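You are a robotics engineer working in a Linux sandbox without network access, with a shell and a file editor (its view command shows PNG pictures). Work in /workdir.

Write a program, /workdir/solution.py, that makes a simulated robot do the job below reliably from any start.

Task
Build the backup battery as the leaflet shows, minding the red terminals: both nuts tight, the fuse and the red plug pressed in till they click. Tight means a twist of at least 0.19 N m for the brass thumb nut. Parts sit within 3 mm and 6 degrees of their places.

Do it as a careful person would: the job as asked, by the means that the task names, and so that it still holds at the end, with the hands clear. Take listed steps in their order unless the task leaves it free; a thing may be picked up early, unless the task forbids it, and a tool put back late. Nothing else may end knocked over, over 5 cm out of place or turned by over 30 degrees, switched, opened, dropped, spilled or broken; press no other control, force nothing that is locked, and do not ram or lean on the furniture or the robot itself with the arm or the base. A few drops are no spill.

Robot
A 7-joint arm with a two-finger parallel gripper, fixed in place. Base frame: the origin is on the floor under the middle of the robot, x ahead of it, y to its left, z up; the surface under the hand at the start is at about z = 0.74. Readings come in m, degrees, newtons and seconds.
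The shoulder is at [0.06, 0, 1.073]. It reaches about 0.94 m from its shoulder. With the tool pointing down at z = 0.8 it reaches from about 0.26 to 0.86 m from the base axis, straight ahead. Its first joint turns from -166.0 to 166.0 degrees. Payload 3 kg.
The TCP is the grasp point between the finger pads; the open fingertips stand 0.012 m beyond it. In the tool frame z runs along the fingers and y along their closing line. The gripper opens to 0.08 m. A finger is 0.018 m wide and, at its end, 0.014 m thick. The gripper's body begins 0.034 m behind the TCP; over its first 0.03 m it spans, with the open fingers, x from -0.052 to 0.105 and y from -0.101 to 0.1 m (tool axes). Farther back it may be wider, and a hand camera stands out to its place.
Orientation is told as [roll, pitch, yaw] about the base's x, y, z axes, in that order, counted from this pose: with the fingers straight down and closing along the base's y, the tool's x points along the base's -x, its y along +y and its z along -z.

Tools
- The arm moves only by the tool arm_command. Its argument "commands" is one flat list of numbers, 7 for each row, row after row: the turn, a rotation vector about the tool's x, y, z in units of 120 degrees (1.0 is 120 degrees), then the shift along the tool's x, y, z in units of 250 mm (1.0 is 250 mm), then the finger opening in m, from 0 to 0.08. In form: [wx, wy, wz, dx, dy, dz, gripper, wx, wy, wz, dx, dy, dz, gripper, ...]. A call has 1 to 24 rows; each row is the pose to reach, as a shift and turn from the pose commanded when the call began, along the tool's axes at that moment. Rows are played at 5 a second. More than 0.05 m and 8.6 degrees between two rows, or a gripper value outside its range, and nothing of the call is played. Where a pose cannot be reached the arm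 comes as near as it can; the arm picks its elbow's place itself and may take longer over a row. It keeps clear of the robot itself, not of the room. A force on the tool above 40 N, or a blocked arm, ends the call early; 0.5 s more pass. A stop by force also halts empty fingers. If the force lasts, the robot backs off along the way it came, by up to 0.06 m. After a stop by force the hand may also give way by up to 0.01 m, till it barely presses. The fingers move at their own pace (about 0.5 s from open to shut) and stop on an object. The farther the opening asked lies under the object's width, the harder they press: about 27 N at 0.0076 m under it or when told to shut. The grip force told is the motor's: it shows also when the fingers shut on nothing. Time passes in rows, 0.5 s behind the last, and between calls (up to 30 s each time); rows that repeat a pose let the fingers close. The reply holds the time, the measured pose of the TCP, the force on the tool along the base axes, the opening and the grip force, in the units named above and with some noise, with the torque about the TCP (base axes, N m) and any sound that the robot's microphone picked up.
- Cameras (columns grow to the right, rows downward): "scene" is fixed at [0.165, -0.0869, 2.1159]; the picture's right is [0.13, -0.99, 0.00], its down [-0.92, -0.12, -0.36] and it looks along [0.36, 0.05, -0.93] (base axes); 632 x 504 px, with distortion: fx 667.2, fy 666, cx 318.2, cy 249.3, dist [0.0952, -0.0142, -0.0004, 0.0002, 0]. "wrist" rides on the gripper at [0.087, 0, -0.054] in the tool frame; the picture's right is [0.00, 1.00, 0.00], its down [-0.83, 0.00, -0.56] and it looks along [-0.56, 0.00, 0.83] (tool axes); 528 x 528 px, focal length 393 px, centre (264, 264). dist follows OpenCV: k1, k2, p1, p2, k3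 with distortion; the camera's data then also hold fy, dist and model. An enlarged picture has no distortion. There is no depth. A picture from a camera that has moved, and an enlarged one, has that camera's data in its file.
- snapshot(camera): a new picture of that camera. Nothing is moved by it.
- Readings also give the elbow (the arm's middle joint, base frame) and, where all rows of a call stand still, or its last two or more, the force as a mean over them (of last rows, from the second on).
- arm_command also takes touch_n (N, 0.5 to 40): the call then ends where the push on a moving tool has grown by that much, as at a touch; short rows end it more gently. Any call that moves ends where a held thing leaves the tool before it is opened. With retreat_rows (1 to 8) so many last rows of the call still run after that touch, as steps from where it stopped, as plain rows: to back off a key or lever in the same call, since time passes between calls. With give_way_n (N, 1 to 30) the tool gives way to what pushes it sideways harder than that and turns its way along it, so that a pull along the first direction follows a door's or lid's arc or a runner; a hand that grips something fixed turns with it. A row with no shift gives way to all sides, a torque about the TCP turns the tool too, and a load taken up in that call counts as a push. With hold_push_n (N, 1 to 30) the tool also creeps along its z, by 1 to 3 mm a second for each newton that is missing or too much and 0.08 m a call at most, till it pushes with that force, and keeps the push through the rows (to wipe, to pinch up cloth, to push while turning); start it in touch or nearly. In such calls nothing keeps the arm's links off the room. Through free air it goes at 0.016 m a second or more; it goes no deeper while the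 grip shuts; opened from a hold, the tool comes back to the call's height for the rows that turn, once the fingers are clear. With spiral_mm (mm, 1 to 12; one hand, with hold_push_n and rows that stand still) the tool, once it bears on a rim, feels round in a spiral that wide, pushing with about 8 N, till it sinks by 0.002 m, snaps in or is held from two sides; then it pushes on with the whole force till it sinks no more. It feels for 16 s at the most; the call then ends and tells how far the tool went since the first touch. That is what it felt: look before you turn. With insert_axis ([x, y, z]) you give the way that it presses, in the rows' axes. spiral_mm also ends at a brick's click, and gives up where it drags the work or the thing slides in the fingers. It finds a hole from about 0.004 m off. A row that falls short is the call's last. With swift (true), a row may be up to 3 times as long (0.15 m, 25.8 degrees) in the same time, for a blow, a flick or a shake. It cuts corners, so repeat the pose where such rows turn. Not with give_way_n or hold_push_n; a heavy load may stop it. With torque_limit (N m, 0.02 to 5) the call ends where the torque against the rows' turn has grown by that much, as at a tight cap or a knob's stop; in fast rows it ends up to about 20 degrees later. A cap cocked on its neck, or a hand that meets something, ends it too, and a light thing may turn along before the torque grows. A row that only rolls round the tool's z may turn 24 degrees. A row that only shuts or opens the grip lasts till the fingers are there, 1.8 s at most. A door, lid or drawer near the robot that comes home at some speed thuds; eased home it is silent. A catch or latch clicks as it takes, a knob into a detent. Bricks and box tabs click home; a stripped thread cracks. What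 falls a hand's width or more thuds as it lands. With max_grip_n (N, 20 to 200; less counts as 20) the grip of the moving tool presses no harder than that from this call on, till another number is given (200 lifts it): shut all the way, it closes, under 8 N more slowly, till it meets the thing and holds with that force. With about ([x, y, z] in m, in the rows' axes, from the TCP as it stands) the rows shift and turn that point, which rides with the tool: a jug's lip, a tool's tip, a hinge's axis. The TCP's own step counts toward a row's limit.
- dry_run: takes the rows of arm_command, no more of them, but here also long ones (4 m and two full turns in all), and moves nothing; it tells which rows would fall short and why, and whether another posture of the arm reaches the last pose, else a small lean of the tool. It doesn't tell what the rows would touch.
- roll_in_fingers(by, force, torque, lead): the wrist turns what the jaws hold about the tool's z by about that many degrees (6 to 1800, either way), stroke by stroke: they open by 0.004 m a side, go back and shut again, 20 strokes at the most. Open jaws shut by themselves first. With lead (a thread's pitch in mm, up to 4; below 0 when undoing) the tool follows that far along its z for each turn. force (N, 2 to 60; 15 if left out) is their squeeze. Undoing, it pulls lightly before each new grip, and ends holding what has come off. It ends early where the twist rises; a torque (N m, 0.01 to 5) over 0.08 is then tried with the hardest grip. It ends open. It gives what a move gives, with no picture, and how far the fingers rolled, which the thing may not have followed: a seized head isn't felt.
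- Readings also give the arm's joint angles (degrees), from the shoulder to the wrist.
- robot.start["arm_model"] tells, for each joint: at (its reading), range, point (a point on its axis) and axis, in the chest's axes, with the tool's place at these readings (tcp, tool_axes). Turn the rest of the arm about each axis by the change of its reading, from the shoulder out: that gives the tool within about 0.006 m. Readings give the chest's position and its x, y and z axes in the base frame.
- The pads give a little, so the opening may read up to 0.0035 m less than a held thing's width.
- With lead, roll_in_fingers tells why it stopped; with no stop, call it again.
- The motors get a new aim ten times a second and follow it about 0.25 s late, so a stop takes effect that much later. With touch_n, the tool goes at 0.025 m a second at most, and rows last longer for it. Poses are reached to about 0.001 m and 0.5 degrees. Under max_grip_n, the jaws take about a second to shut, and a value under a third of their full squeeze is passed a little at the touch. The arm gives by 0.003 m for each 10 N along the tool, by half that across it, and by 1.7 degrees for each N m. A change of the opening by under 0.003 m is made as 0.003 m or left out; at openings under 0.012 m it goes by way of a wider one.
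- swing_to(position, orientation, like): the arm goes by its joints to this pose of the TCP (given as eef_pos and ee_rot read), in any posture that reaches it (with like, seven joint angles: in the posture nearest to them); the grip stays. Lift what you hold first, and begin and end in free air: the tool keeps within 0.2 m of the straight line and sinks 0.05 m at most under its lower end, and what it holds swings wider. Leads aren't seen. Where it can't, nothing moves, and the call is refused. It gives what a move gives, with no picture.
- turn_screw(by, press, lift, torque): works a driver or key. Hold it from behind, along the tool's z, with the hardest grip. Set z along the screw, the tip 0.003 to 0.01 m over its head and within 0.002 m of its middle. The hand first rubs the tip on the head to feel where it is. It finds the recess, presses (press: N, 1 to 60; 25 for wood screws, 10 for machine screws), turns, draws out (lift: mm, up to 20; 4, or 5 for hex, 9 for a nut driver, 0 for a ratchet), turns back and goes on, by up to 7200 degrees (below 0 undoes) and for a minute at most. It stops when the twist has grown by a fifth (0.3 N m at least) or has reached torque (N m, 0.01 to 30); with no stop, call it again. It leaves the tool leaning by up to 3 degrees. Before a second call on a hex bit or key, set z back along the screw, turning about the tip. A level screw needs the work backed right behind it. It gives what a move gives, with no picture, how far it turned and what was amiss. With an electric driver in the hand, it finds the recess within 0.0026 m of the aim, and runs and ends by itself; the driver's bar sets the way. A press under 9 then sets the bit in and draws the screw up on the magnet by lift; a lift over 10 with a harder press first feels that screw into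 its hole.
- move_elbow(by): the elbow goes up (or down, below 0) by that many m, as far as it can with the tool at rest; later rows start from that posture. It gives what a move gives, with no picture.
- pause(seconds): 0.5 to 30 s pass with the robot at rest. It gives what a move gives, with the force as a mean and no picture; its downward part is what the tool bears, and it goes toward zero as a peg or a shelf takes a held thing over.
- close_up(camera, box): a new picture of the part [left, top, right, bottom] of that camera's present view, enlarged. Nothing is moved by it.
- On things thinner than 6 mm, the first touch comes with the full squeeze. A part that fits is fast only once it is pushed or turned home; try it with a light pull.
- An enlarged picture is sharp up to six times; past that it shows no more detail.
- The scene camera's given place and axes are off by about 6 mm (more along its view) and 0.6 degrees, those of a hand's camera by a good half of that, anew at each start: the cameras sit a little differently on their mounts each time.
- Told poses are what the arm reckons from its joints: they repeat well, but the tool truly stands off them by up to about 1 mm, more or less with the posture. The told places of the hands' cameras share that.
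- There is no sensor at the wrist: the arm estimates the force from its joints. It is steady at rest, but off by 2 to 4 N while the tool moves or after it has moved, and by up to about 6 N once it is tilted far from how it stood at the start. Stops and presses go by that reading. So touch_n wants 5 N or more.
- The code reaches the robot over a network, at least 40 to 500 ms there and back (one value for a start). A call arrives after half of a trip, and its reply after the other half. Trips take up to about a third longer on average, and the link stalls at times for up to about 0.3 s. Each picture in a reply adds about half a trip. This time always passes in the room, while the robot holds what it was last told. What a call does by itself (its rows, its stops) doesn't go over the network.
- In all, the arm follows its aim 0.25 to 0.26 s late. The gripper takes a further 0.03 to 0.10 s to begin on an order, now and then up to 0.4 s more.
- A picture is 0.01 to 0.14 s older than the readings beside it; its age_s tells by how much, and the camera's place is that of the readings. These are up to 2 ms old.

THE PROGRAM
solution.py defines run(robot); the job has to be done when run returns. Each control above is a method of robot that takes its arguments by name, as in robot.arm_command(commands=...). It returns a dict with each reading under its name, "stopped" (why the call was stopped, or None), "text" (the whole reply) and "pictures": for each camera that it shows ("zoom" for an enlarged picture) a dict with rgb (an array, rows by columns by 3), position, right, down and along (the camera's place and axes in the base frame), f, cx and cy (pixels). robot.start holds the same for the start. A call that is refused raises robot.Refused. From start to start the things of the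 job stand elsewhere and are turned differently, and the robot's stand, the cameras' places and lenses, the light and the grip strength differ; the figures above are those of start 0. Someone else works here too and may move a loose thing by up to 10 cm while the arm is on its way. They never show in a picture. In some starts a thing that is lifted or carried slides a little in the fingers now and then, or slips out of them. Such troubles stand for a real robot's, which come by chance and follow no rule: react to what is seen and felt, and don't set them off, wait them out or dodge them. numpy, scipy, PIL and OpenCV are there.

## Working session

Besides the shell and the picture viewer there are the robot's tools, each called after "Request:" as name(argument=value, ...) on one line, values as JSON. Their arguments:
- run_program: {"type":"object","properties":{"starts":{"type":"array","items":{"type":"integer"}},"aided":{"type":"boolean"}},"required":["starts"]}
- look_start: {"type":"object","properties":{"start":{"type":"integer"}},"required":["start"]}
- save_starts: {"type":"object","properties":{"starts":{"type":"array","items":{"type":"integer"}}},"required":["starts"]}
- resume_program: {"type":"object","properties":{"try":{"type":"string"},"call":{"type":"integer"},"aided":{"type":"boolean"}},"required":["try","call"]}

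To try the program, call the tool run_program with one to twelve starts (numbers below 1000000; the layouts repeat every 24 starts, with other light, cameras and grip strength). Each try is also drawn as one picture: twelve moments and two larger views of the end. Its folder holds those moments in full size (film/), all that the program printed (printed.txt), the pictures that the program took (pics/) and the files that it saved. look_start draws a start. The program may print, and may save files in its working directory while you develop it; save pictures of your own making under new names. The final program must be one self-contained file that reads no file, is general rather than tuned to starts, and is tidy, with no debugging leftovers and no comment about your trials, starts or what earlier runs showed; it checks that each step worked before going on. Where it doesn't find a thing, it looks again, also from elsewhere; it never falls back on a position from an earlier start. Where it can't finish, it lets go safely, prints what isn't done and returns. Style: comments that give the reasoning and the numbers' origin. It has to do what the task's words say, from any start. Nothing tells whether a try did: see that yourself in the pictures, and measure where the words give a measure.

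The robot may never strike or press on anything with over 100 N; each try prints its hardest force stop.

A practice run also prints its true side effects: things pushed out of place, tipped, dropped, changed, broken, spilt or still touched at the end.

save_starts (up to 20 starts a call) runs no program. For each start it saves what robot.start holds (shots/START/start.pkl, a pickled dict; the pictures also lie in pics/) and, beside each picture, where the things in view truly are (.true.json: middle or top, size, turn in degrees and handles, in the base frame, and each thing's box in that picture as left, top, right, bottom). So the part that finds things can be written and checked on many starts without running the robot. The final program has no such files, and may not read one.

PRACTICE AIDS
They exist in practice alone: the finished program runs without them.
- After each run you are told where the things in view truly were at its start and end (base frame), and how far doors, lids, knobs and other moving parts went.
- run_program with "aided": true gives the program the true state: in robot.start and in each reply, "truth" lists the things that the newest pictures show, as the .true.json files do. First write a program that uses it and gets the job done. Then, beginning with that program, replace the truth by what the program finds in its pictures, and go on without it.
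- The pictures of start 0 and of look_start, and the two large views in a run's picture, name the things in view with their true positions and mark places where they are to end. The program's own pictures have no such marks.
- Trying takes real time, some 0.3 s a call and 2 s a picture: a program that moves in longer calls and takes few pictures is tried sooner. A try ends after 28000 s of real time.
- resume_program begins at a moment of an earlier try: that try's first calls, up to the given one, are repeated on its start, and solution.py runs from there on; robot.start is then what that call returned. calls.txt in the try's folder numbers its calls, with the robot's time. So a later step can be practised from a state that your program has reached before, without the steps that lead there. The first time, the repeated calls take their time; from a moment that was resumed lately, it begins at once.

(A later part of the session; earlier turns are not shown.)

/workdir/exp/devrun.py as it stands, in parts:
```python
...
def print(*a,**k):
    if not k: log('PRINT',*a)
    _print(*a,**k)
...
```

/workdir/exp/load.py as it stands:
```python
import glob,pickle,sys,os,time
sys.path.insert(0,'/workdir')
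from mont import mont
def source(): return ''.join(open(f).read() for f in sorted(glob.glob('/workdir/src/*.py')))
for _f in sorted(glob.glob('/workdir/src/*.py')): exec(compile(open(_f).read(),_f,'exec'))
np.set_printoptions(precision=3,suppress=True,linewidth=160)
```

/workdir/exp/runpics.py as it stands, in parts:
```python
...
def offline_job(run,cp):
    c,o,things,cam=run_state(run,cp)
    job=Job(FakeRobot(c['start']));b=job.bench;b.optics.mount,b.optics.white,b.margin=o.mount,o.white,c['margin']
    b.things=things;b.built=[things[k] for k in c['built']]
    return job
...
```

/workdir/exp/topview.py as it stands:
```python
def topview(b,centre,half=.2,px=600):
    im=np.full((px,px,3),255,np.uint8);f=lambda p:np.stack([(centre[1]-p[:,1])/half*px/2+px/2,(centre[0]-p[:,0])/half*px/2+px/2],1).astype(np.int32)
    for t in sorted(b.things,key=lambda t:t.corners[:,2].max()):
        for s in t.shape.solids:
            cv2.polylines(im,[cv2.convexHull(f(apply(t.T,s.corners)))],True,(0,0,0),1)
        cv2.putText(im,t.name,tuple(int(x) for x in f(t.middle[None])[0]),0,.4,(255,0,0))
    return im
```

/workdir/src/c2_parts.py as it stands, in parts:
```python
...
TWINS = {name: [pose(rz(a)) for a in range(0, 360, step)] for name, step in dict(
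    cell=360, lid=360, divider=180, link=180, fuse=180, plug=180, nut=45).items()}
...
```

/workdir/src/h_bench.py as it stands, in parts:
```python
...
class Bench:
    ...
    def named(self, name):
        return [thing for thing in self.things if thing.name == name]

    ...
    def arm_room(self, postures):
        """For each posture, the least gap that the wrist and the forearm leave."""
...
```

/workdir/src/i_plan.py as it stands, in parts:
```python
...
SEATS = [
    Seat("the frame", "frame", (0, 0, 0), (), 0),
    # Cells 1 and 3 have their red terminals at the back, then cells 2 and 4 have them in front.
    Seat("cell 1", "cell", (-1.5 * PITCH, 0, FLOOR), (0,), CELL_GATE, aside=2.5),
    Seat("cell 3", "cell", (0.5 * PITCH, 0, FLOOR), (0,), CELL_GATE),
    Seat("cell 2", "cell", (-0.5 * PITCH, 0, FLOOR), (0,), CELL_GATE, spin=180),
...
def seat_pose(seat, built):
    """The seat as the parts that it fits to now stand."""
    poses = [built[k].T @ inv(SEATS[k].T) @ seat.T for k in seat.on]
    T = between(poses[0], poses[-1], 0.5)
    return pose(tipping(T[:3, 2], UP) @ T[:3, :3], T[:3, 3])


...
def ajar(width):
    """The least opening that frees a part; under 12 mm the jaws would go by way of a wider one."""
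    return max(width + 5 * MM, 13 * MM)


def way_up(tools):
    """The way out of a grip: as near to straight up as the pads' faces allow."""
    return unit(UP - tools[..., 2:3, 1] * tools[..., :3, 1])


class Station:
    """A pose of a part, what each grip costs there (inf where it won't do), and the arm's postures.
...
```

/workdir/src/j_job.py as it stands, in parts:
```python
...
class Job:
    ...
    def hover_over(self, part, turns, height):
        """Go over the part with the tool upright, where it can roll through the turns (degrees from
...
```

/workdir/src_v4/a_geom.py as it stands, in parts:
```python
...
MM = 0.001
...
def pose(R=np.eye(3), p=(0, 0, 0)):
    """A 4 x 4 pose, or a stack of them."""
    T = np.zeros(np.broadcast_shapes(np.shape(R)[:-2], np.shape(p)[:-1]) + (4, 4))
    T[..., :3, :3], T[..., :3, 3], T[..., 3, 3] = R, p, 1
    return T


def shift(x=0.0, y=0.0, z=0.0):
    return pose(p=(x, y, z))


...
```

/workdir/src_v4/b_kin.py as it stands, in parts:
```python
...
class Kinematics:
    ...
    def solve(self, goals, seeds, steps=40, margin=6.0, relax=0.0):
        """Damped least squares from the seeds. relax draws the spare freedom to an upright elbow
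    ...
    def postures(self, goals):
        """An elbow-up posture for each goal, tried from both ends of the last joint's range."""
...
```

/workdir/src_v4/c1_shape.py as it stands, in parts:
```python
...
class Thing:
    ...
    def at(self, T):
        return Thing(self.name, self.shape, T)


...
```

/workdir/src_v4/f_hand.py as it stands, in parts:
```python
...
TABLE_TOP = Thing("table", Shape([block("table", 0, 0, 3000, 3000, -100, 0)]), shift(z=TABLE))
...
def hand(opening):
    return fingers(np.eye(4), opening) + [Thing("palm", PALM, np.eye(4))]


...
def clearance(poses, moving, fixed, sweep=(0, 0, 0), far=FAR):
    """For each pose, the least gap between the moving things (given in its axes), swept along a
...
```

```bash
cd /workdir
for s in 27 28 29 31 32 34; do tail -1 runs/031_start$s/log.txt; done; sed -n '/checkpoint 3/,$p' runs/031_start27/log.txt | cut -c1-200 | head -24; echo; sed -n '/checkpoint 10/,$p' runs/031_start29/log.txt | cut -c1-200 | head -20
```

```text
[ 177  280.4] END real 321 cpu 61 rss 390
[ 878 1333.6] END real 1551 cpu 110 rss 489
[ 544  764.8] END real 962 cpu 294 rss 536
[1002 1463.2] END real 1644 cpu 134 rss 418
[ 655  901.1] END real 1297 cpu 334 rss 522
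[1263 2144.6] END real 2448 cpu 220 rss 409
[ 148  211.5] checkpoint 3 real 249
[ 148  211.5] plan cell 4 at [0.69 0.49 0.79] w 56.0 tcp [ 1.79  0.   81.52] lean 18>18 seat 0.4s
[ 154  223.6]   inspect [0.56 0.48] [-0.15 -0.09 -0.  ]mm [-0.   -0.    0.24]deg lift -0.0 tilt 0
[ 164  236.0]   load 0.44 [ 0.04  0.32 -0.13]mm [ 0.23 -0.17 -0.11]deg g 0.0561 28.5
[ 165  236.0]    ! arm_command stopped in row 10: the held thing left the tool; the commanded pose is now the measured one F [0.8, -0.3, -0.3] g 0.0 thud ['heard: thud']
[ 166  240.8]   recover cell [0.62 0.45 0.79] shows (np.float64(0.20858481752328614), np.float64(1.5565328432381378))
[ 176  255.7]   found [0.59 0.55 0.75] [0.88 0.67] lift -0.0 tilt 90
[ 176  255.7] PRINT cell 4: the cell slipped out of the fingers
[ 176  255.7] plan cell 4 NONE 0.3s
[ 176  255.7] plan cell 4 NONE 0.3s
[ 176  255.7] plan cell 4 NONE 0.3s
[ 176  255.7] PRINT cell 4: no grip on a cell will do
[ 176  255.7] plan cell 4 NONE 0.3s
[ 176  255.7] plan cell 4 NONE 0.3s
[ 176  255.7] plan cell 4 NONE 0.3s
[ 176  255.7] PRINT cell 4: no grip on a cell will do
[ 176  255.7] plan cell 4 NONE 0.3s
[ 176  255.7] plan cell 4 NONE 0.3s
[ 176  255.7] plan cell 4 NONE 0.3s
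[ 176  255.7] PRINT cell 4: no grip on a cell will do
[ 176  255.7] plan cell 4 NONE 0.3s
[ 176  255.7] plan cell 4 NONE 0.3s
[ 176  255.7] plan cell 4 NONE 0.3s
[ 176  255.7] PRINT cell 4: no grip on a cell will do

[ 517  700.2] checkpoint 10 real 725
[ 517  700.2] plan the lid at [0.57 0.63 0.76] w 12.0 tcp [ 0.    1.65 33.27] lean 8>36 seat 0.4s
[ 521  706.6]   inspect [0.85 0.65] [ 0.26 -0.19 -0.39]mm [ 0.62 -0.02 -0.01]deg lift -0.8 tilt 29
[ 531  718.2]   load 0.73 [0.47 0.39 1.01]mm [-0.24 -0.05  0.  ]deg g 0.012 32.7
[ 533  720.4]    ! swing_to the held thing left the tool; the commanded pose is now the measured one F [-1.2, 0.6, 1.1] g 0.0 thud ['heard: thud']
[ 534  724.0]   recover lid [0.56 0.61 0.77] shows (np.float64(0.0), np.float64(0.0))
[ 543  733.6]   found [0.58 0.69 0.77] [0.88 0.68] lift -0.0 tilt 115
[ 543  733.6] PRINT the lid: the lid slipped out of the fingers
[ 543  733.6] plan the lid NONE 0.2s
[ 543  733.6] plan the lid NONE 0.2s
[ 543  733.6] plan the lid NONE 0.2s
[ 543  733.6] plan the lid NONE 0.2s
[ 543  733.6] plan the lid NONE 0.2s
[ 543  733.6] plan the lid NONE 0.2s
[ 543  733.6] plan the lid NONE 0.3s
[ 543  733.6] plan the lid NONE 0.2s
[ 543  733.6] plan the lid NONE 0.4s
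[ 543  733.6] plan the lid NONE 0.2s
[ 543  733.6] plan the lid NONE 0.3s
[ 543  733.6] plan the lid NONE 0.3s
```

```bash
cd /workdir; sed -n '/checkpoint 11/,$p' runs/031_start32/log.txt | cut -c1-200 | head -40; echo; sed -n '/checkpoint 13/,$p' runs/031_start34/log.txt | cut -c1-200 | head -60
```

```text
[ 496  643.8] checkpoint 11 real 728
[ 496  643.8] plan the left nut at [0.88 0.26 0.75] w 25.0 tcp [ 4.4   0.   17.62] lean 23>30 seat 2.3s
[ 501  651.8]   inspect [0.58 0.65] [-1.13  0.54  0.13]mm [ 0.61  6.58 -4.03]deg lift 0.0 tilt 0
[ 511  663.1]   load 0.63 [-0.31  0.33 -0.43]mm [-0.19  0.24 -0.05]deg g 0.0235 44.3
[ 512  665.6]    REFUSED swing_to it found no way there; nothing moved {'position': [0.48106058264712215, 0.5233059129032192, 1.0080728610465743], 'orientation': [0.2153599875083535, 29.75977868713715
[ 517  673.5]   load 0.54 [-0.81  0.6  -0.16]mm [0.19 1.04 0.07]deg g 0.0235 44.5
[ 517  673.5]   battery 0.68 [ 0.15  0.46 -0.28]mm [0.06 0.34 0.14]deg
[ 520  676.1]   load 0.57 [-0.03  0.19  0.18]mm [-0.23 -0.04 -0.04]deg g 0.0235 44.3
[ 520  676.1]   battery 0.68 [0.21 0.06 0.22]mm [-0.05 -0.06 -0.13]deg
[ 525  680.0]   load 0.66 [ 0.19 -0.08  0.03]mm [0.29 0.2  0.23]deg g 0.0235 44.8
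[ 530  684.7]   battery 0.46 [-0.33 -0.07 -0.22]mm [0.08 0.11 0.05]deg
[ 530  684.7]   sits [-1.2   0.19  7.79]mm [-0.21  0.84  0.56]deg
[ 530  684.7] VERIFY the left nut True 0.60 0.72
[ 535  689.8]   battery 0.55 [ 0.25 -0.37  1.79]mm [ 0.15 -0.59  0.19]deg
[ 536  689.8]    nut 0.76 [-69.27   0.86   5.78]
[ 551  717.1]    nut 0.79 [-70.09   1.19   4.22]
[ 564  740.8]    nut 0.77 [-70.62   0.89   3.06]
[ 577  764.1]    nut 0.77 [-70.59   1.16   1.78]
[ 590  787.6]    nut 0.79 [-70.66   1.32   0.71]
[ 599  803.6]    nut 0.78 [-70.2    0.66  -0.21]
[ 601  804.5]    nut 0.77 [-70.13   0.33  -0.04]
[ 604  808.9]    tight? False 0.05 [1.1, 0.1, -0.3]
[ 609  816.1]    tight? False 0.09 [1.3, -1.5, -0.4]
[ 614  822.9]    tight? False 0.05 [1.1, 0.7, -1.5]
[ 619  830.0]    tight? False -0.06 [1.7, -0.6, 0.4]
[ 622  832.7]    nut 0.78 [-70.6    0.75  -0.31]
[ 625  836.8]    tight? False -0.05 [4.2, -2.5, -0.6]
[ 630  841.8]    ! arm_command stopped in row 3: the torque grew by the amount asked; the commanded pose is now the measured one F [1.8, -1.1, 0.7] g 0.0238 None []
[ 630  843.3]    tight? True 0.11 [1.8, -1.1, 0.7]
[ 636  849.7]    ! arm_command stopped in row 3: the torque grew by the amount asked; the commanded pose is now the measured one F [1.8, -0.5, -0.4] g 0.0238 None []
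[ 636  850.8]    tight? True -0.01 [1.8, -0.5, -0.4]
[ 642  857.1]    ! arm_command stopped in row 2: the torque grew by the amount asked; the commanded pose is now the measured one F [1.7, -1.0, -0.7] g 0.0243 None []
[ 642  858.0]    tight? True -0.08 [1.7, -1.0, -0.7]
[ 646  862.0]    nut 0.76 [-70.15   0.52  -0.6 ]
[ 649  864.3]    ! arm_command stopped in row 2: the torque grew by the amount asked; the commanded pose is now the measured one F [3.0, -2.3, -0.8] g 0.0243 None []
[ 649  865.1]    tight? True 0.15 [3.0, -2.3, -0.8]
[ 654  869.4]   battery 0.51 [-1.03 -0.14 -0.7 ]mm [-0.1   0.41  0.07]deg
[ 654  869.4]   sits [-1.31  0.74 -0.29]mm [-0.22  0.62  1.77]deg
[ 654  869.4] VERIFY the left nut True 0.75 0.89
[ 654  869.4] checkpoint 12 real 1050

[ 842 1453.1] checkpoint 13 real 1660
[ 842 1453.1] plan the fuse at [0.49 0.27 0.74] w 29.0 tcp [12.06  0.   23.14] lean 24>66 seat 0.4s
[ 848 1464.9]   inspect [0.78 0.72] [ 0.    0.65 -0.67]mm [ 0.34  0.   -0.  ]deg lift 0.0 tilt 90
[ 858 1480.8]   load 0.74 [-0.18  0.03  0.56]mm [-0.04  0.23 -0.02]deg g 0.0282 32.2
[ 863 1490.7]   load 0.75 [-0.05  0.86 -0.89]mm [ 0.18 -0.03  0.01]deg g 0.0282 32.2
[ 863 1490.7]   battery 0.64 [0.88 0.52 0.33]mm [ 0.15  0.01 -0.39]deg
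[ 866 1494.5]   load 0.76 [ 0.37  0.02 -0.04]mm [ 0.72 -0.11 -0.1 ]deg g 0.0282 31.7
[ 866 1494.5]   battery 0.61 [0.13 0.33 0.07]mm [-0.01 -0.02 -0.05]deg
[ 877 1507.4]   load 0.74 [-0.34  0.23  0.13]mm [ 0.03  0.06 -0.02]deg g 0.0282 32.2
[ 882 1514.0]   battery 0.59 [ 0.05 -0.01 -0.3 ]mm [ 0.05 -0.02  0.04]deg
[ 886 1519.9]   battery 0.58 [-1.05 -1.24 -1.92]mm [-0.13 -0.12  0.21]deg
[ 886 1519.9]   SITS NOT [ 2.98 -0.96  9.37]mm [ 7.37 -0.96 13.12]deg
[ 890 1525.9]   battery 0.44 [1.38 0.62 1.73]mm [-0.15  0.03 -0.2 ]deg
[ 890 1525.9]   SITS NOT [ 0.92 -0.75  4.07]mm [16.92 -0.68 -0.44]deg
[ 890 1525.9] VERIFY the fuse False 0.61 0.80
[ 890 1525.9]   recover fuse [0.52 0.5  0.91] shows (np.float64(0.7965574338649908), np.float64(1.701357829105242))
[ 899 1542.2]   found [0.51 0.5  0.91] [0.8 0.7] lift 149.1 tilt 22
[ 899 1542.2] PRINT the fuse: it doesn't sit right
[ 899 1542.2] plan the fuse at [0.51 0.5  0.91] w 29.0 tcp [ 0.   0.  27.8] lean 22>0 seat 0.5s
[ 904 1551.4]   inspect [0.8  0.74] [-0.1   0.14  0.05]mm [ 0.18  0.03 -0.2 ]deg lift 149.2 tilt 22
[ 914 1567.1]   load 0.55 [ 0.86 -0.05  0.32]mm [0.08 0.35 0.24]deg g 0.0282 32.0
[ 918 1574.8]   load 0.72 [-0.79 -0.43 -1.72]mm [0.4  1.16 0.61]deg g 0.0282 31.7
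[ 918 1574.8]   battery 0.71 [-0.27  0.8  -0.  ]mm [ 0.19 -0.1   0.31]deg
[ 921 1578.9]   load 0.79 [0.51 0.32 0.56]mm [-0.06 -0.93 -0.2 ]deg g 0.0282 31.8
[ 921 1578.9]   battery 0.66 [-0.29 -0.12 -0.6 ]mm [-0.02  0.25 -0.02]deg
[ 932 1591.7]   load 0.72 [ 0.55 -0.36 -0.19]mm [-0.13 -0.54 -0.01]deg g 0.0282 31.9
[ 937 1597.9]   battery 0.67 [-0.14  0.04  0.23]mm [ 0.02 -0.05  0.05]deg
[ 937 1597.9]   SITS NOT [-1.45  1.96  7.76]mm [-8.55  1.02  8.41]deg
[ 941 1604.6]   battery 0.47 [ 0.27 -0.14 -0.09]mm [ 0.14 -0.22 -0.18]deg
[ 941 1604.6]   SITS NOT [ 0.01 -1.04  8.7 ]mm [-4.72  1.85  0.38]deg
[ 945 1611.2]   battery 0.62 [-0.93 -0.74 -1.27]mm [-0.2   0.09  0.04]deg
[ 945 1611.2] VERIFY the fuse False 0.30 0.81
[ 945 1611.2]   recover fuse [0.52 0.5  0.91] shows (np.float64(0.8054984406232509), np.float64(1.4502172296771965))
[ 954 1627.0]   found [0.52 0.5  0.91] [0.88 0.69] lift 148.9 tilt 22
[ 954 1627.0] PRINT the fuse: it doesn't sit right
[ 954 1627.0] plan the fuse at [0.52 0.5  0.91] w 9.000000000000002 tcp [-0.   -1.21 28.67] lean 10>12 seat 0.5s
[ 959 1639.4]   inspect [0.88 0.66] [-0.23  0.17  0.06]mm [-0.04  1.35 -0.01]deg lift 148.9 tilt 22
[ 969 1655.3]   load 0.78 [0.09 0.4  0.63]mm [ 0.36 -0.62  0.06]deg g 0.0083 32.4
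[ 973 1659.5]   load 0.64 [ 0.16 -0.53  0.01]mm [-0.03  0.1   0.01]deg g 0.0083 32.0
[ 973 1659.5]   battery 0.58 [ 1.07 -0.17  0.58]mm [-0.03 -0.01 -0.14]deg
[ 976 1663.7]   load 0.72 [ 0.1  -0.23  0.26]mm [ 0.03 -0.01  0.07]deg g 0.0083 31.9
[ 976 1663.7]   battery 0.55 [ 0.61 -0.15  0.48]mm [-0.01 -0.15  0.  ]deg
[ 981 1669.9]   load 0.67 [ 0.23  0.33 -0.52]mm [-0.05  0.13 -0.04]deg g 0.0083 31.9
[ 986 1676.2]   battery 0.56 [-0.4   0.21 -0.67]mm [0.03 0.04 0.1 ]deg
[ 986 1676.2]   SITS NOT [ 1.06 -2.28 11.4 ]mm [-2.6  -0.83  1.12]deg
[ 990 1682.8]   battery 0.62 [-1.01 -0.02  0.  ]mm [-0.01  0.16  0.01]deg
[ 994 1689.1]   battery 0.40 [0.93 0.19 0.19]mm [ 0.08 -0.09  0.  ]deg
[ 994 1689.1] VERIFY the fuse False 0.37 0.69
[ 994 1689.1]   recover fuse [0.52 0.5  0.91] shows (np.float64(0.6926318916136681), np.float64(1.332658634064839))
[1003 1706.0]   found [0.51 0.5  0.91] [0.88 0.7 ] lift 149.2 tilt 22
[1003 1706.0] PRINT the fuse: it doesn't sit right
[1003 1706.0] plan the fuse at [0.51 0.5  0.91] w 29.0 tcp [ 0.   0.  27.8] lean 22>0 seat 0.6s
[1008 1716.0]   inspect [0.84 0.73] [ 0.25  0.33 -0.02]mm [ 0.52 -0.77 -0.16]deg lift 149.1 tilt 21
[1018 1732.0]   load 0.56 [ 0.04  0.5  -0.17]mm [ 0.    0.88 -0.23]deg g 0.0282 32.4
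[1022 1739.7]   load 0.73 [-0.97 -0.39 -0.69]mm [0.33 0.46 0.3 ]deg g 0.0282 32.3
[1022 1739.7]   battery 0.75 [-0.04  0.6   0.06]mm [-0.06  0.04  0.07]deg
[1025 1743.5]   load 0.80 [ 0.61 -0.28  0.1 ]mm [ 0.1  -0.51  0.27]deg g 0.0282 32.2
[1025 1743.5]   battery 0.75 [0.09 0.14 0.17]mm [ 0.01 -0.02  0.08]deg
[1030 1749.7]   load 0.72 [ 0.47 -0.06 -0.22]mm [ 0.07 -0.56 -0.01]deg g 0.0282 31.9
[1035 1756.3]   battery 0.72 [-0.35 -0.06  0.01]mm [ 0.03  0.15 -0.04]deg
```

```bash
cd /workdir; ls runs/031_start34/*.jpg | sed -n '/v08[4-9]\|v09\|v1/p' | xargs -n1 basename | tr '\n' ' '; python3 -c "
import cv2,numpy as np
ims=[cv2.imread(f'runs/031_start34/{n}.jpg') for n in ('v0877_load','v0882_bat','v0890_ver','v0904_insp')]
ims=[np.hstack([i,i*0])[:,:1056] for i in ims]
cv2.imwrite('tmp/m.png',cv2.resize(np.vstack([np.hstack(ims[:2]),np.hstack(ims[2:])]),None,fx=.85,fy=.85))"; grep -n "the fuse\|sits\|SITS" runs/031_start34/log.txt | tail -42 | cut -c1-140
```

```text
v0842_bat.jpg v0842_ver.jpg v0848_insp.jpg v0858_load.jpg v0863_bat.jpg v0866_bat.jpg v0877_load.jpg v0882_bat.jpg v0886_bat.jpg v0890_bat.jpg v0890_lost.jpg v0890_ver.jpg v0899_found.jpg v0904_insp.jpg v0914_load.jpg v0918_bat.jpg v0921_bat.jpg v0932_load.jpg v0937_bat.jpg v0941_bat.jpg v0945_bat.jpg v0945_lost.jpg v0945_ver.jpg v0954_found.jpg v0959_insp.jpg v0969_load.jpg v0973_bat.jpg v0976_bat.jpg v0981_load.jpg v0986_bat.jpg v0990_bat.jpg v0994_bat.jpg v0994_lost.jpg v0994_ver.jpg v1003_found.jpg v1008_insp.jpg v1018_load.jpg v1022_bat.jpg v1025_bat.jpg v1030_load.jpg v1035_bat.jpg v1039_bat.jpg v1043_bat.jpg v1043_lost.jpg v1043_ver.jpg v1052_found.jpg v1057_insp.jpg v1067_load.jpg v1071_bat.jpg v1074_bat.jpg v1085_load.jpg v1090_bat.jpg v1094_bat.jpg v1098_bat.jpg v1098_lost.jpg v1098_ver.jpg v1107_found.jpg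 v1112_insp.jpg v1122_load.jpg v1126_bat.jpg v1129_bat.jpg v1136_load.jpg v1141_bat.jpg v1145_bat.jpg v1149_bat.jpg v1149_lost.jpg v1149_ver.jpg v1158_found.jpg v1163_insp.jpg v1173_load.jpg v1177_bat.jpg v1180_bat.jpg v1185_load.jpg v1190_bat.jpg v1194_bat.jpg v1198_bat.jpg v1198_lost.jpg v1198_ver.jpg v1207_found.jpg v1212_insp.jpg v1222_load.jpg v1226_bat.jpg v1229_bat.jpg v1240_load.jpg v1245_bat.jpg v1249_bat.jpg v1253_bat.jpg v1253_lost.jpg v1253_ver.jpg v1262_found.jpg 276:[ 945 1611.2] VERIFY the fuse False 0.30 0.81
279:[ 954 1627.0] PRINT the fuse: it doesn't sit right
280:[ 954 1627.0] plan the fuse at [0.52 0.5  0.91] w 9.000000000000002 tcp [-0.   -1.21 28.67] lean 10>12 seat 0.5s
289:[ 986 1676.2]   SITS NOT [ 1.06 -2.28 11.4 ]mm [-2.6  -0.83  1.12]deg
292:[ 994 1689.1] VERIFY the fuse False 0.37 0.69
295:[1003 1706.0] PRINT the fuse: it doesn't sit right
296:[1003 1706.0] plan the fuse at [0.51 0.5  0.91] w 29.0 tcp [ 0.   0.  27.8] lean 22>0 seat 0.6s
305:[1035 1756.3]   SITS NOT [-1.63  1.78  8.13]mm [-8.93  0.73  8.3 ]deg
307:[1039 1763.1]   SITS NOT [-0.03 -0.5   7.52]mm [-6.19  1.35  0.45]deg
309:[1043 1769.7] VERIFY the fuse False 0.33 0.81
312:[1052 1785.8] PRINT the fuse: it doesn't sit right
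313:[1052 1785.8] plan the fuse at [0.52 0.5  0.91] w 9.000000000000002 tcp [ 0.    1.21 28.67] lean 10>12 seat 0.5s
322:[1090 1841.1]   SITS NOT [-0.58 -1.52 13.59]mm [-3.52  1.13 -0.12]deg
324:[1094 1847.6]   SITS NOT [0.86 1.4  7.94]mm [ 5.2  -1.32 11.42]deg
326:[1098 1853.8] VERIFY the fuse False 0.37 0.36
329:[1107 1872.3] PRINT the fuse: it doesn't sit right
330:[1107 1872.3] plan the fuse at [0.51 0.5  0.91] w 29.0 tcp [ 0.   0.  27.8] lean 22>0 seat 0.5s
339:[1141 1921.2]   SITS NOT [1.93 1.12 9.19]mm [-11.06   0.74  -7.29]deg
342:[1149 1934.4]   SITS NOT [2.43 0.24 9.29]mm [-13.67   1.02  -7.06]deg
343:[1149 1934.4] VERIFY the fuse False 0.56 0.89
346:[1158 1954.5] PRINT the fuse: it doesn't sit right
347:[1158 1954.5] plan the fuse at [0.52 0.5  0.91] w 9.000000000000002 tcp [ 0.    1.21 28.67] lean 11>12 seat 0.5s
357:[1194 2005.1]   SITS NOT [0.94 2.46 8.14]mm [ 6.61 -1.39 11.81]deg
359:[1198 2011.3] VERIFY the fuse False 0.38 0.48
362:[1207 2028.0] PRINT the fuse: it doesn't sit right
363:[1207 2028.0] plan the fuse at [0.51 0.5  0.91] w 29.0 tcp [ 0.   0.  27.8] lean 22>0 seat 0.5s
374:[1253 2092.7] VERIFY the fuse False 0.11 0.00
377:[1262 2112.7] PRINT the fuse: it doesn't sit right
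378:[1262 2112.7] plan the fuse NONE 6.6s
379:[1262 2112.7] PRINT the fuse: no grip on a fuse will do
380:[1262 2112.7] plan the fuse NONE 6.5s
381:[1262 2112.7] PRINT the fuse: no grip on a fuse will do
382:[1262 2112.7] plan the fuse NONE 6.5s
383:[1262 2112.7] PRINT the fuse: no grip on a fuse will do
384:[1262 2112.7] plan the fuse NONE 6.4s
385:[1262 2112.7] PRINT the fuse: no grip on a fuse will do
386:[1262 2112.7] plan the fuse NONE 6.5s
387:[1262 2112.7] PRINT the fuse: no grip on a fuse will do
388:[1262 2112.7] plan the fuse NONE 6.4s
389:[1262 2112.7] PRINT the fuse: no grip on a fuse will do
390:[1262 2112.7] PRINT Given up: the fuse isn't in its place.
391:[1263 2144.6] PRINT Not done: the fuse, the plug.
```

View /workdir/tmp/m.png

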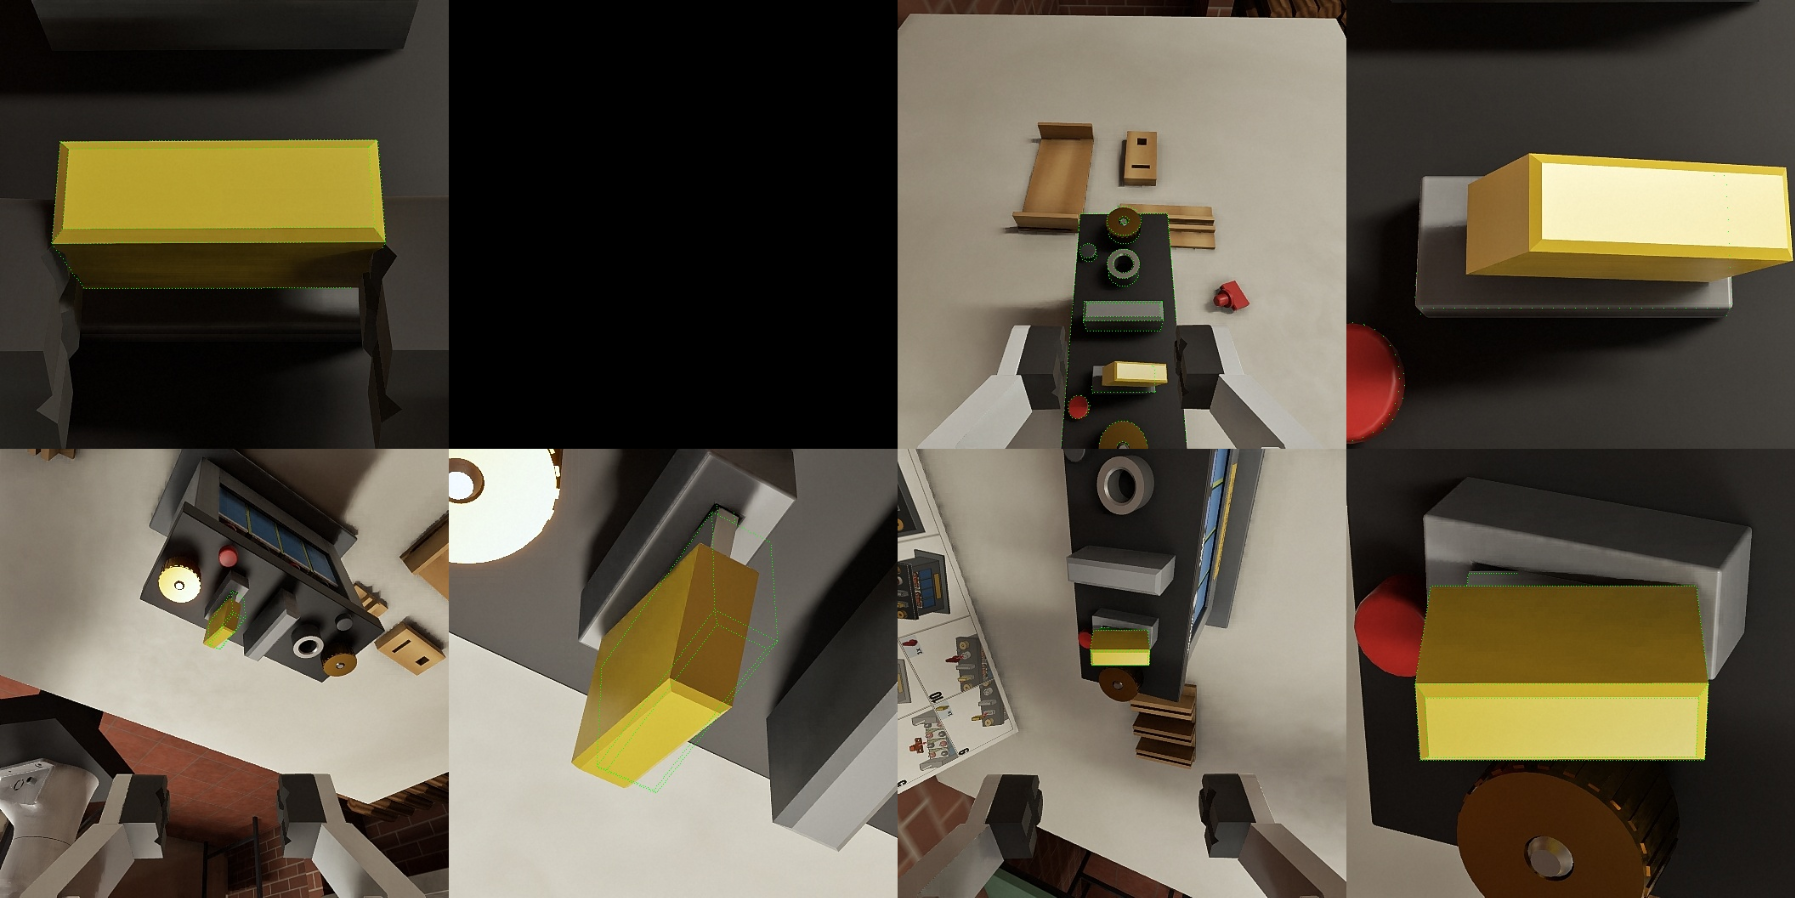

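```bash
cd /workdir; cat exp/topview.py; ls runs/031_start27/film runs/031_start27/*found* runs/031_start29/*found*; python3 -c "
import cv2,numpy as np,glob
ims=[cv2.imread(sorted(glob.glob(f'runs/031_start{s}/film/*'))[-1]) for s in (27,29,32)]
print([i.shape for i in ims])
cv2.imwrite('tmp/m.png',np.hstack(ims))"
```

```text
def topview(b,centre,half=.2,px=600):
    im=np.full((px,px,3),255,np.uint8);f=lambda p:np.stack([(centre[1]-p[:,1])/half*px/2+px/2,(centre[0]-p[:,0])/half*px/2+px/2],1).astype(np.int32)
    for t in sorted(b.things,key=lambda t:t.corners[:,2].max()):
        for s in t.shape.solids:
            cv2.polylines(im,[cv2.convexHull(f(apply(t.T,s.corners)))],True,(0,0,0),1)
        cv2.putText(im,t.name,tuple(int(x) for x in f(t.middle[None])[0]),0,.4,(255,0,0))
    return im
runs/031_start27/v0176_found.jpg
runs/031_start29/v0110_found.jpg
runs/031_start29/v0157_found.jpg
runs/031_start29/v0171_found.jpg
runs/031_start29/v0185_found.jpg
runs/031_start29/v0233_found.jpg
runs/031_start29/v0543_found.jpg

runs/031_start27/film:
00_0s.png
01_18s.png
02_34s.png
03_53s.png
04_90s.png
05_109s.png
06_122s.png
07_145s.png
08_173s.png
09_204s.png
10_241s.png
11_280s.png
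[(400, 640, 3), (400, 640, 3), (400, 640, 3)]
```

View /workdir/tmp/m.png

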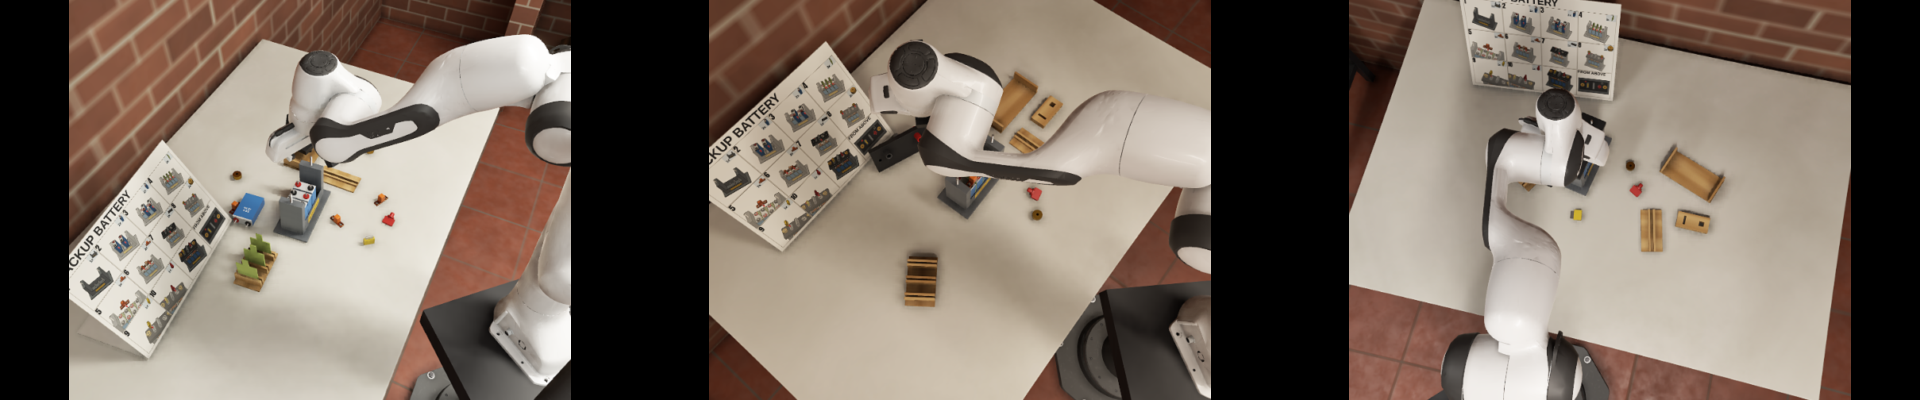

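```bash
cd /workdir; for f in runs/0{14,16,17,26,28,30,31}_*/log.txt; do grep -n -B3 -A3 "left the tool" $f | grep -v "^--" | grep "plan\|left the tool\|recover\|found\|load" | sed "s#^#$(echo $f | cut -c6-16) #" | sed 's/; the commanded pose.*F / F /; s/shows.*//' | cut -c1-150; done; echo; sed -n '/checkpoint 1 /,/checkpoint 4 /p' runs/031_start29/log.txt | grep -v "battery\|load" | cut -c1-170
```

```text
014_start0/ 4-[ 320  443.6]   load 0.81 [-0.45  0.17 -0.22]mm [-0.18  0.39 -0.06]deg g 0.014
014_start0/ 5-[ 325  451.0] plan the left front link cost 1.7 at [0.47 0.21 0.75] w 14.0 tcp [-0.   -1.83 26.61] lean 12>12 seat 0.8s
014_start0/ 7:[ 339  468.7]    ! arm_command stopped in row 5: the held thing left the tool F [-0.5, 2.2, -0.3] g 0.0 ['heard: thud', 'stopped in row 
017_start0/ 24-[ 156  194.2]   load 0.75 [-0.12 -0.18  0.44]mm [-0.26  0.16 -0.19]deg g 0.0133
017_start0/ 27:[ 171  211.9]    ! arm_command stopped in row 2: the held thing left the tool F [0.5, 1.3, -1.0] g 0.0 ['stopped in row 2: the held thi
030_start24 46-[ 119  164.0] plan cell 2 at [0.62 0.33 0.79] w 56.0 tcp [-0.61  0.   81.77] lean 6>6 seat 0.5s
030_start24 48-[ 135  183.4]   load 0.61 [-0.61  1.11  0.48]mm [ 0.07  0.15 -0.02]deg g 0.0559 42.2
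030_start24 49:[ 137  185.7]    ! swing_to the held thing left the tool F [0.6, -3.9, -1.1] g 0.0 thud ['heard: thud']
030_start24 50-[ 138  189.2]   recover cell [0.65 0.24 0.79] 
030_start24 51-[ 147  199.7]   found [0.67 0.37 0.77] [0.9  0.69] lift -1.0 tilt 91
030_start24 127-[ 407  564.3]   load 0.82 [ 1.55  0.42 -0.56]mm [ 0.22  0.51 -0.17]deg g 0.0141 42.0
030_start24 128-[ 413  573.2] plan the left front link at [0.48 0.21 0.75] w 14.0 tcp [-0.   -1.83 26.61] lean 12>12 seat 1.4s
030_start24 130:[ 428  592.4]    ! arm_command stopped in row 3: the held thing left the tool F [-0.2, 0.0, 0.2] g 0.0 None []
030_start24 131-[ 429  595.2]   recover link [0.47 0.2  0.75] 
030_start24 132-[ 439  606.8]   found [0.47 0.21 0.75] [0.82 0.71] lift -0.0 tilt 90
030_start24 134-[ 439  606.8] plan the left front link at [ 0.76 -0.14  0.75] w 14.0 tcp [ 0.   0.  18.8] lean 0>0 table [0.38 0.36 0.74] 7.6s
030_start24 136-[ 454  634.7]   load 0.65 [-0.49 -0.52 -0.03]mm [-0.08  0.19 -0.13]deg g 0.0141 42.2
030_start24 137:[ 456  636.6]    ! swing_to the held thing left the tool F [-0.4, 11.7, 2.8] g 0.0 thud ['heard: thud']
030_start24 138-[ 457  640.0]   recover link [0.72 0.07 0.75] 
030_start24 139-[ 467  652.3]   found [0.78 0.13 0.75] [0.81 0.67] lift 0.0 tilt 90
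031_start27 57-[ 148  211.5] plan cell 4 at [0.69 0.49 0.79] w 56.0 tcp [ 1.79  0.   81.52] lean 18>18 seat 0.4s
031_start27 59-[ 164  236.0]   load 0.44 [ 0.04  0.32 -0.13]mm [ 0.23 -0.17 -0.11]deg g 0.0561 28.5
031_start27 60:[ 165  236.0]    ! arm_command stopped in row 10: the held thing left the tool F [0.8, -0.3, -0.3] g 0.0 thud ['heard: thud']
031_start27 61-[ 166  240.8]   recover cell [0.62 0.45 0.79] 
031_start27 62-[ 176  255.7]   found [0.59 0.55 0.75] [0.88 0.67] lift -0.0 tilt 90
031_start29 35-[  82  117.3] plan cell 3 at [0.25 0.38 0.79] w 56.0 tcp [-0.61  0.   81.77] lean 6>6 seat 0.7s
031_start29 37-[  98  139.6]   load 0.54 [-0.39  0.32 -0.42]mm [0.03 0.29 0.11]deg g 0.056 33.0
031_start29 38:[ 100  141.3]    ! swing_to the held thing left the tool F [3.4, -1.5, -3.1] g 0.0 thud ['heard: thud']
031_start29 39-[ 101  144.6]   recover cell [0.36 0.46 0.79] 
031_start29 40-[ 110  157.4]   found [0.36 0.67 0.75] [0.84 0.61] lift -0.0 tilt 90
031_start29 169-[ 517  700.2] plan the lid at [0.57 0.63 0.76] w 12.0 tcp [ 0.    1.65 33.27] lean 8>36 seat 0.4s
031_start29 171-[ 531  718.2]   load 0.73 [0.47 0.39 1.01]mm [-0.24 -0.05  0.  ]deg g 0.012 32.7
031_start29 172:[ 533  720.4]    ! swing_to the held thing left the tool F [-1.2, 0.6, 1.1] g 0.0 thud ['heard: thud']
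031_start29 173-[ 534  724.0]   recover lid [0.56 0.61 0.77] 
031_start29 174-[ 543  733.6]   found [0.58 0.69 0.77] [0.88 0.68] lift -0.0 tilt 115
031_start31 156-[ 503  702.7] plan the left nut at [ 0.52 -0.01  0.75] w 25.0 tcp [ 0.   0.  18.8] lean 0>0 seat 3.7s
031_start31 158:[ 517  726.3]    ! arm_command stopped in row 3: the held thing left the tool F [0.6, -1.4, -0.2] g 0.0 None []
031_start31 159-[ 518  729.2]   recover nut [ 0.52 -0.01  0.75] 
031_start31 160-[ 528  742.2]   found [ 0.52 -0.01  0.75] [0.49 0.67] lift -0.0 tilt 0
031_start32 57-[ 150  217.2] plan cell 4 at [0.19 0.59 0.79] w 56.0 tcp [ 1.79  0.   81.52] lean 18>18 seat 0.4s
031_start32 59:[ 165  233.7]    ! arm_command stopped in row 2: the held thing left the tool F [0.3, -0.5, -1.6] g 0.0 None []
031_start32 60-[ 166  236.2]   recover cell [0.19 0.59 0.79] 
031_start32 61-[ 176  247.0]   found [0.18 0.59 0.79] [0.64 0.5 ] lift -0.0 tilt 0

[  82  117.3] checkpoint 1 real 130
[  82  117.3] plan cell 3 at [0.25 0.38 0.79] w 56.0 tcp [-0.61  0.   81.77] lean 6>6 seat 0.7s
[  88  127.9]   inspect [0.66 0.45] [ 0.81 -0.05 -0.  ]mm [0.   0.   0.18]deg lift -0.0 tilt 0
[ 100  141.3]    ! swing_to the held thing left the tool; the commanded pose is now the measured one F [3.4, -1.5, -3.1] g 0.0 thud ['heard: thud']
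[ 101  144.6]   recover cell [0.36 0.46 0.79] shows (np.float64(0.7470405655803042), np.float64(0.672553726958901))
[ 110  157.4]   found [0.36 0.67 0.75] [0.84 0.61] lift -0.0 tilt 90
[ 110  157.4] PRINT cell 3: the cell slipped out of the fingers
[ 110  157.4] plan cell 3 at [0.4  0.42 0.79] w 56.0 tcp [-0.61  0.   81.77] lean 6>6 seat 0.6s
[ 115  164.5]   inspect [0.69 0.51] [-0.1  -0.38  0.  ]mm [0.   0.   0.14]deg lift -0.0 tilt 0
[ 142  200.2]   sits [-0.46  0.13  1.23]mm [ 0.1  0.7 -0.2]deg
[ 142  200.2] VERIFY cell 3 True 0.63 0.71
[ 142  200.2] checkpoint 2 real 210
[ 142  200.2] plan cell 2 at [0.39 0.73 0.79] w 56.0 tcp [-0.61  0.   81.77] lean 6>6 seat 0.6s
[ 148  207.8]   recover divider [0.27 0.63 0.8 ] shows (np.float64(-0.926391683537328), np.float64(0.5412624641091787))
[ 157  219.8]   found [0.18 0.67 0.8 ] [0.83 0.52] lift 5.2 tilt 3
[ 157  219.8] PRINT cell 2: a divider lies 0.094 m from where it was
[ 157  219.8] plan cell 2 at [0.39 0.73 0.79] w 56.0 tcp [-0.61  0.   81.77] lean 6>6 seat 0.5s
[ 162  228.4]   recover divider [0.31 0.62 0.8 ] shows (np.float64(-0.9999992623335544), np.float64(0.556382378846396))
[ 171  241.3]   found [0.27 0.67 0.8 ] [0.76 0.56] lift 5.1 tilt 3
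[ 171  241.3] PRINT cell 2: a divider lies 0.069 m from where it was
[ 171  241.3] plan cell 2 at [0.39 0.73 0.79] w 56.0 tcp [-0.61  0.   81.77] lean 6>6 seat 0.5s
[ 176  251.1]   recover rack [0.27 0.63 0.75] shows (np.float64(-0.2943191354779003), np.float64(0.5562211533732789))
[ 185  261.7]   found [0.23 0.66 0.75] [0.59 0.59] lift -0.0 tilt 0
[ 185  261.7] PRINT cell 2: a rack lies 0.054 m from where it was
[ 185  261.7] plan cell 2 at [0.39 0.73 0.79] w 56.0 tcp [-0.61  0.   81.77] lean 6>6 seat 0.6s
[ 190  268.1]   inspect [0.72 0.52] [-0.19 -0.4   0.  ]mm [-0.   0.  -0.2]deg lift -0.0 tilt 0
[ 217  305.8]   sits [-1.3  -0.28  1.94]mm [-0.03  0.79 -0.27]deg
[ 217  305.8] VERIFY cell 2 True 0.59 0.64
[ 217  305.8] checkpoint 3 real 305
[ 217  305.8] plan cell 4 at [0.36 0.67 0.75] w 56.0 tcp [-5.52  0.   77.79] lean 18>72 table [0.11 0.5  0.74] 8.4s
[ 223  322.9]   recover divider [0.23 0.64 0.8 ] shows (np.float64(-0.5854142561158908), np.float64(0.714968232459248))
[ 233  336.9]   found [0.22 0.66 0.8 ] [0.76 0.52] lift 5.6 tilt 2
[ 233  336.9] PRINT cell 4: a divider lies 0.020 m from where it was
[ 233  336.9] plan cell 4 at [0.36 0.67 0.75] w 56.0 tcp [-5.52  0.   77.79] lean 18>72 table [0.11 0.5  0.74] 6.9s
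[ 238  353.1]   inspect [0.68 0.58] [ 0.    0.37 -0.08]mm [ 0.28 -0.   -0.  ]deg lift -0.0 tilt 90
[ 259  382.1] plan cell 4 at [0.11 0.5  0.79] w 56.0 tcp [ 1.79  0.   81.52] lean 18>18 seat 0.4s
[ 264  387.9]   inspect [0.78 0.66] [-0.46  0.52 -0.42]mm [ 0.14  0.05 -0.02]deg lift -0.0 tilt 0
[ 293  423.6]    ! arm_command stopped in row 1: the force on the tool changed by as much as was asked; the commanded pose now lies on the ro F [-0.8, 0.7, -3.6] g 0.056 
[ 298  428.9]   sits [1.5  0.03 0.89]mm [ 0.11 -0.94 -0.12]deg
[ 298  428.9] VERIFY cell 4 True 0.56 0.60
[ 298  428.9] checkpoint 4 real 445
```

```bash
cd /workdir; cat > exp/why.py <<'E'
exec(open('/workdir/exp/plansim.py').read());exec(open('/workdir/exp/topview.py').read())
def why(b,part,T,grips,seat=None,stop=0):
    st=Station(b,part,T,grips,seat,stop);tools=T@grips.poses;kin=b.arm.kin;ways=way_up(tools)*st.rise
    u=(tools[:,2,2]<-.15)&(np.abs(tools[:,2,1])<.65);out=[f'n {len(u)} down {u.sum()}']
    k=np.nonzero(u)[0]
    for name,obs in [('table',[TABLE_TOP,part.at(T)])]+[(t.name,[t]) for t in b.things if t is not part]:
        if not len(k): break
        ok=np.array([clearance(tools[i],hand(ajar(grips.widths[i])),obs,ways[i],7*MM)[0]>(0 if name=='table' else 1*MM) for i in k])
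        if not ok.all(): out.append(f'{name} -{(~ok).sum()}')
        k=k[ok]
    if len(k):
        low,r=kin.postures(tools[k]);high,l=kin.solve(pose(p=ways[k])@tools[k],low,steps=20)
        a=np.minimum(b.arm_room(low),b.arm_room(high))>9*MM
        out.append(f'left {len(k)} reached {r.sum()} lifted {(r&l).sum()} armroom {(r&l&a).sum()} final {np.isfinite(st.costs).sum()}')
    return ', '.join(out)
E
cat > tmp/w1.py <<'E'
exec(open('/workdir/exp/why.py').read())
job=offline_job('031_start32',12);b=job.bench;seat=SEATS[13]
p=[t for t in b.named('nut') if t not in b.built][0];g=job.planner.grips['nut']
print('start',why(b,p,p.T,g))
T=seat_pose(seat,b.built)
for tw in TWINS['nut'][:2]: print('seat',T[:3,3],why(b,p,T@shift(z=seat.stop)@tw,g,seat,seat.stop))
try: job.hover_over(p.at(T),(35,-35),20*MM)
except Exception as e: print(repr(e))
cv2.imwrite('tmp/m.png',topview(b,b.built[0].middle,.45,900))
E
python3 tmp/w1.py
```

```text
start n 2544 down 1128, table -940, frame -40, plug -2, stand -10, cell -12, lid -19, left 105 reached 81 lifted 81 armroom 65 final 53
seat [0.58  0.609 0.885] n 2544 down 1128, leaflet -74, frame -94, cell -8, divider -4, lid -564, nut -1, left 383 reached 122 lifted 122 armroom 122 final 122
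seat [0.58  0.609 0.885] n 2544 down 1128, leaflet -74, frame -94, cell -8, divider -4, lid -564, nut -1, left 383 reached 122 lifted 122 armroom 122 final 122
AttributeError("'FakeRobot' object has no attribute 'swing_to'")
```

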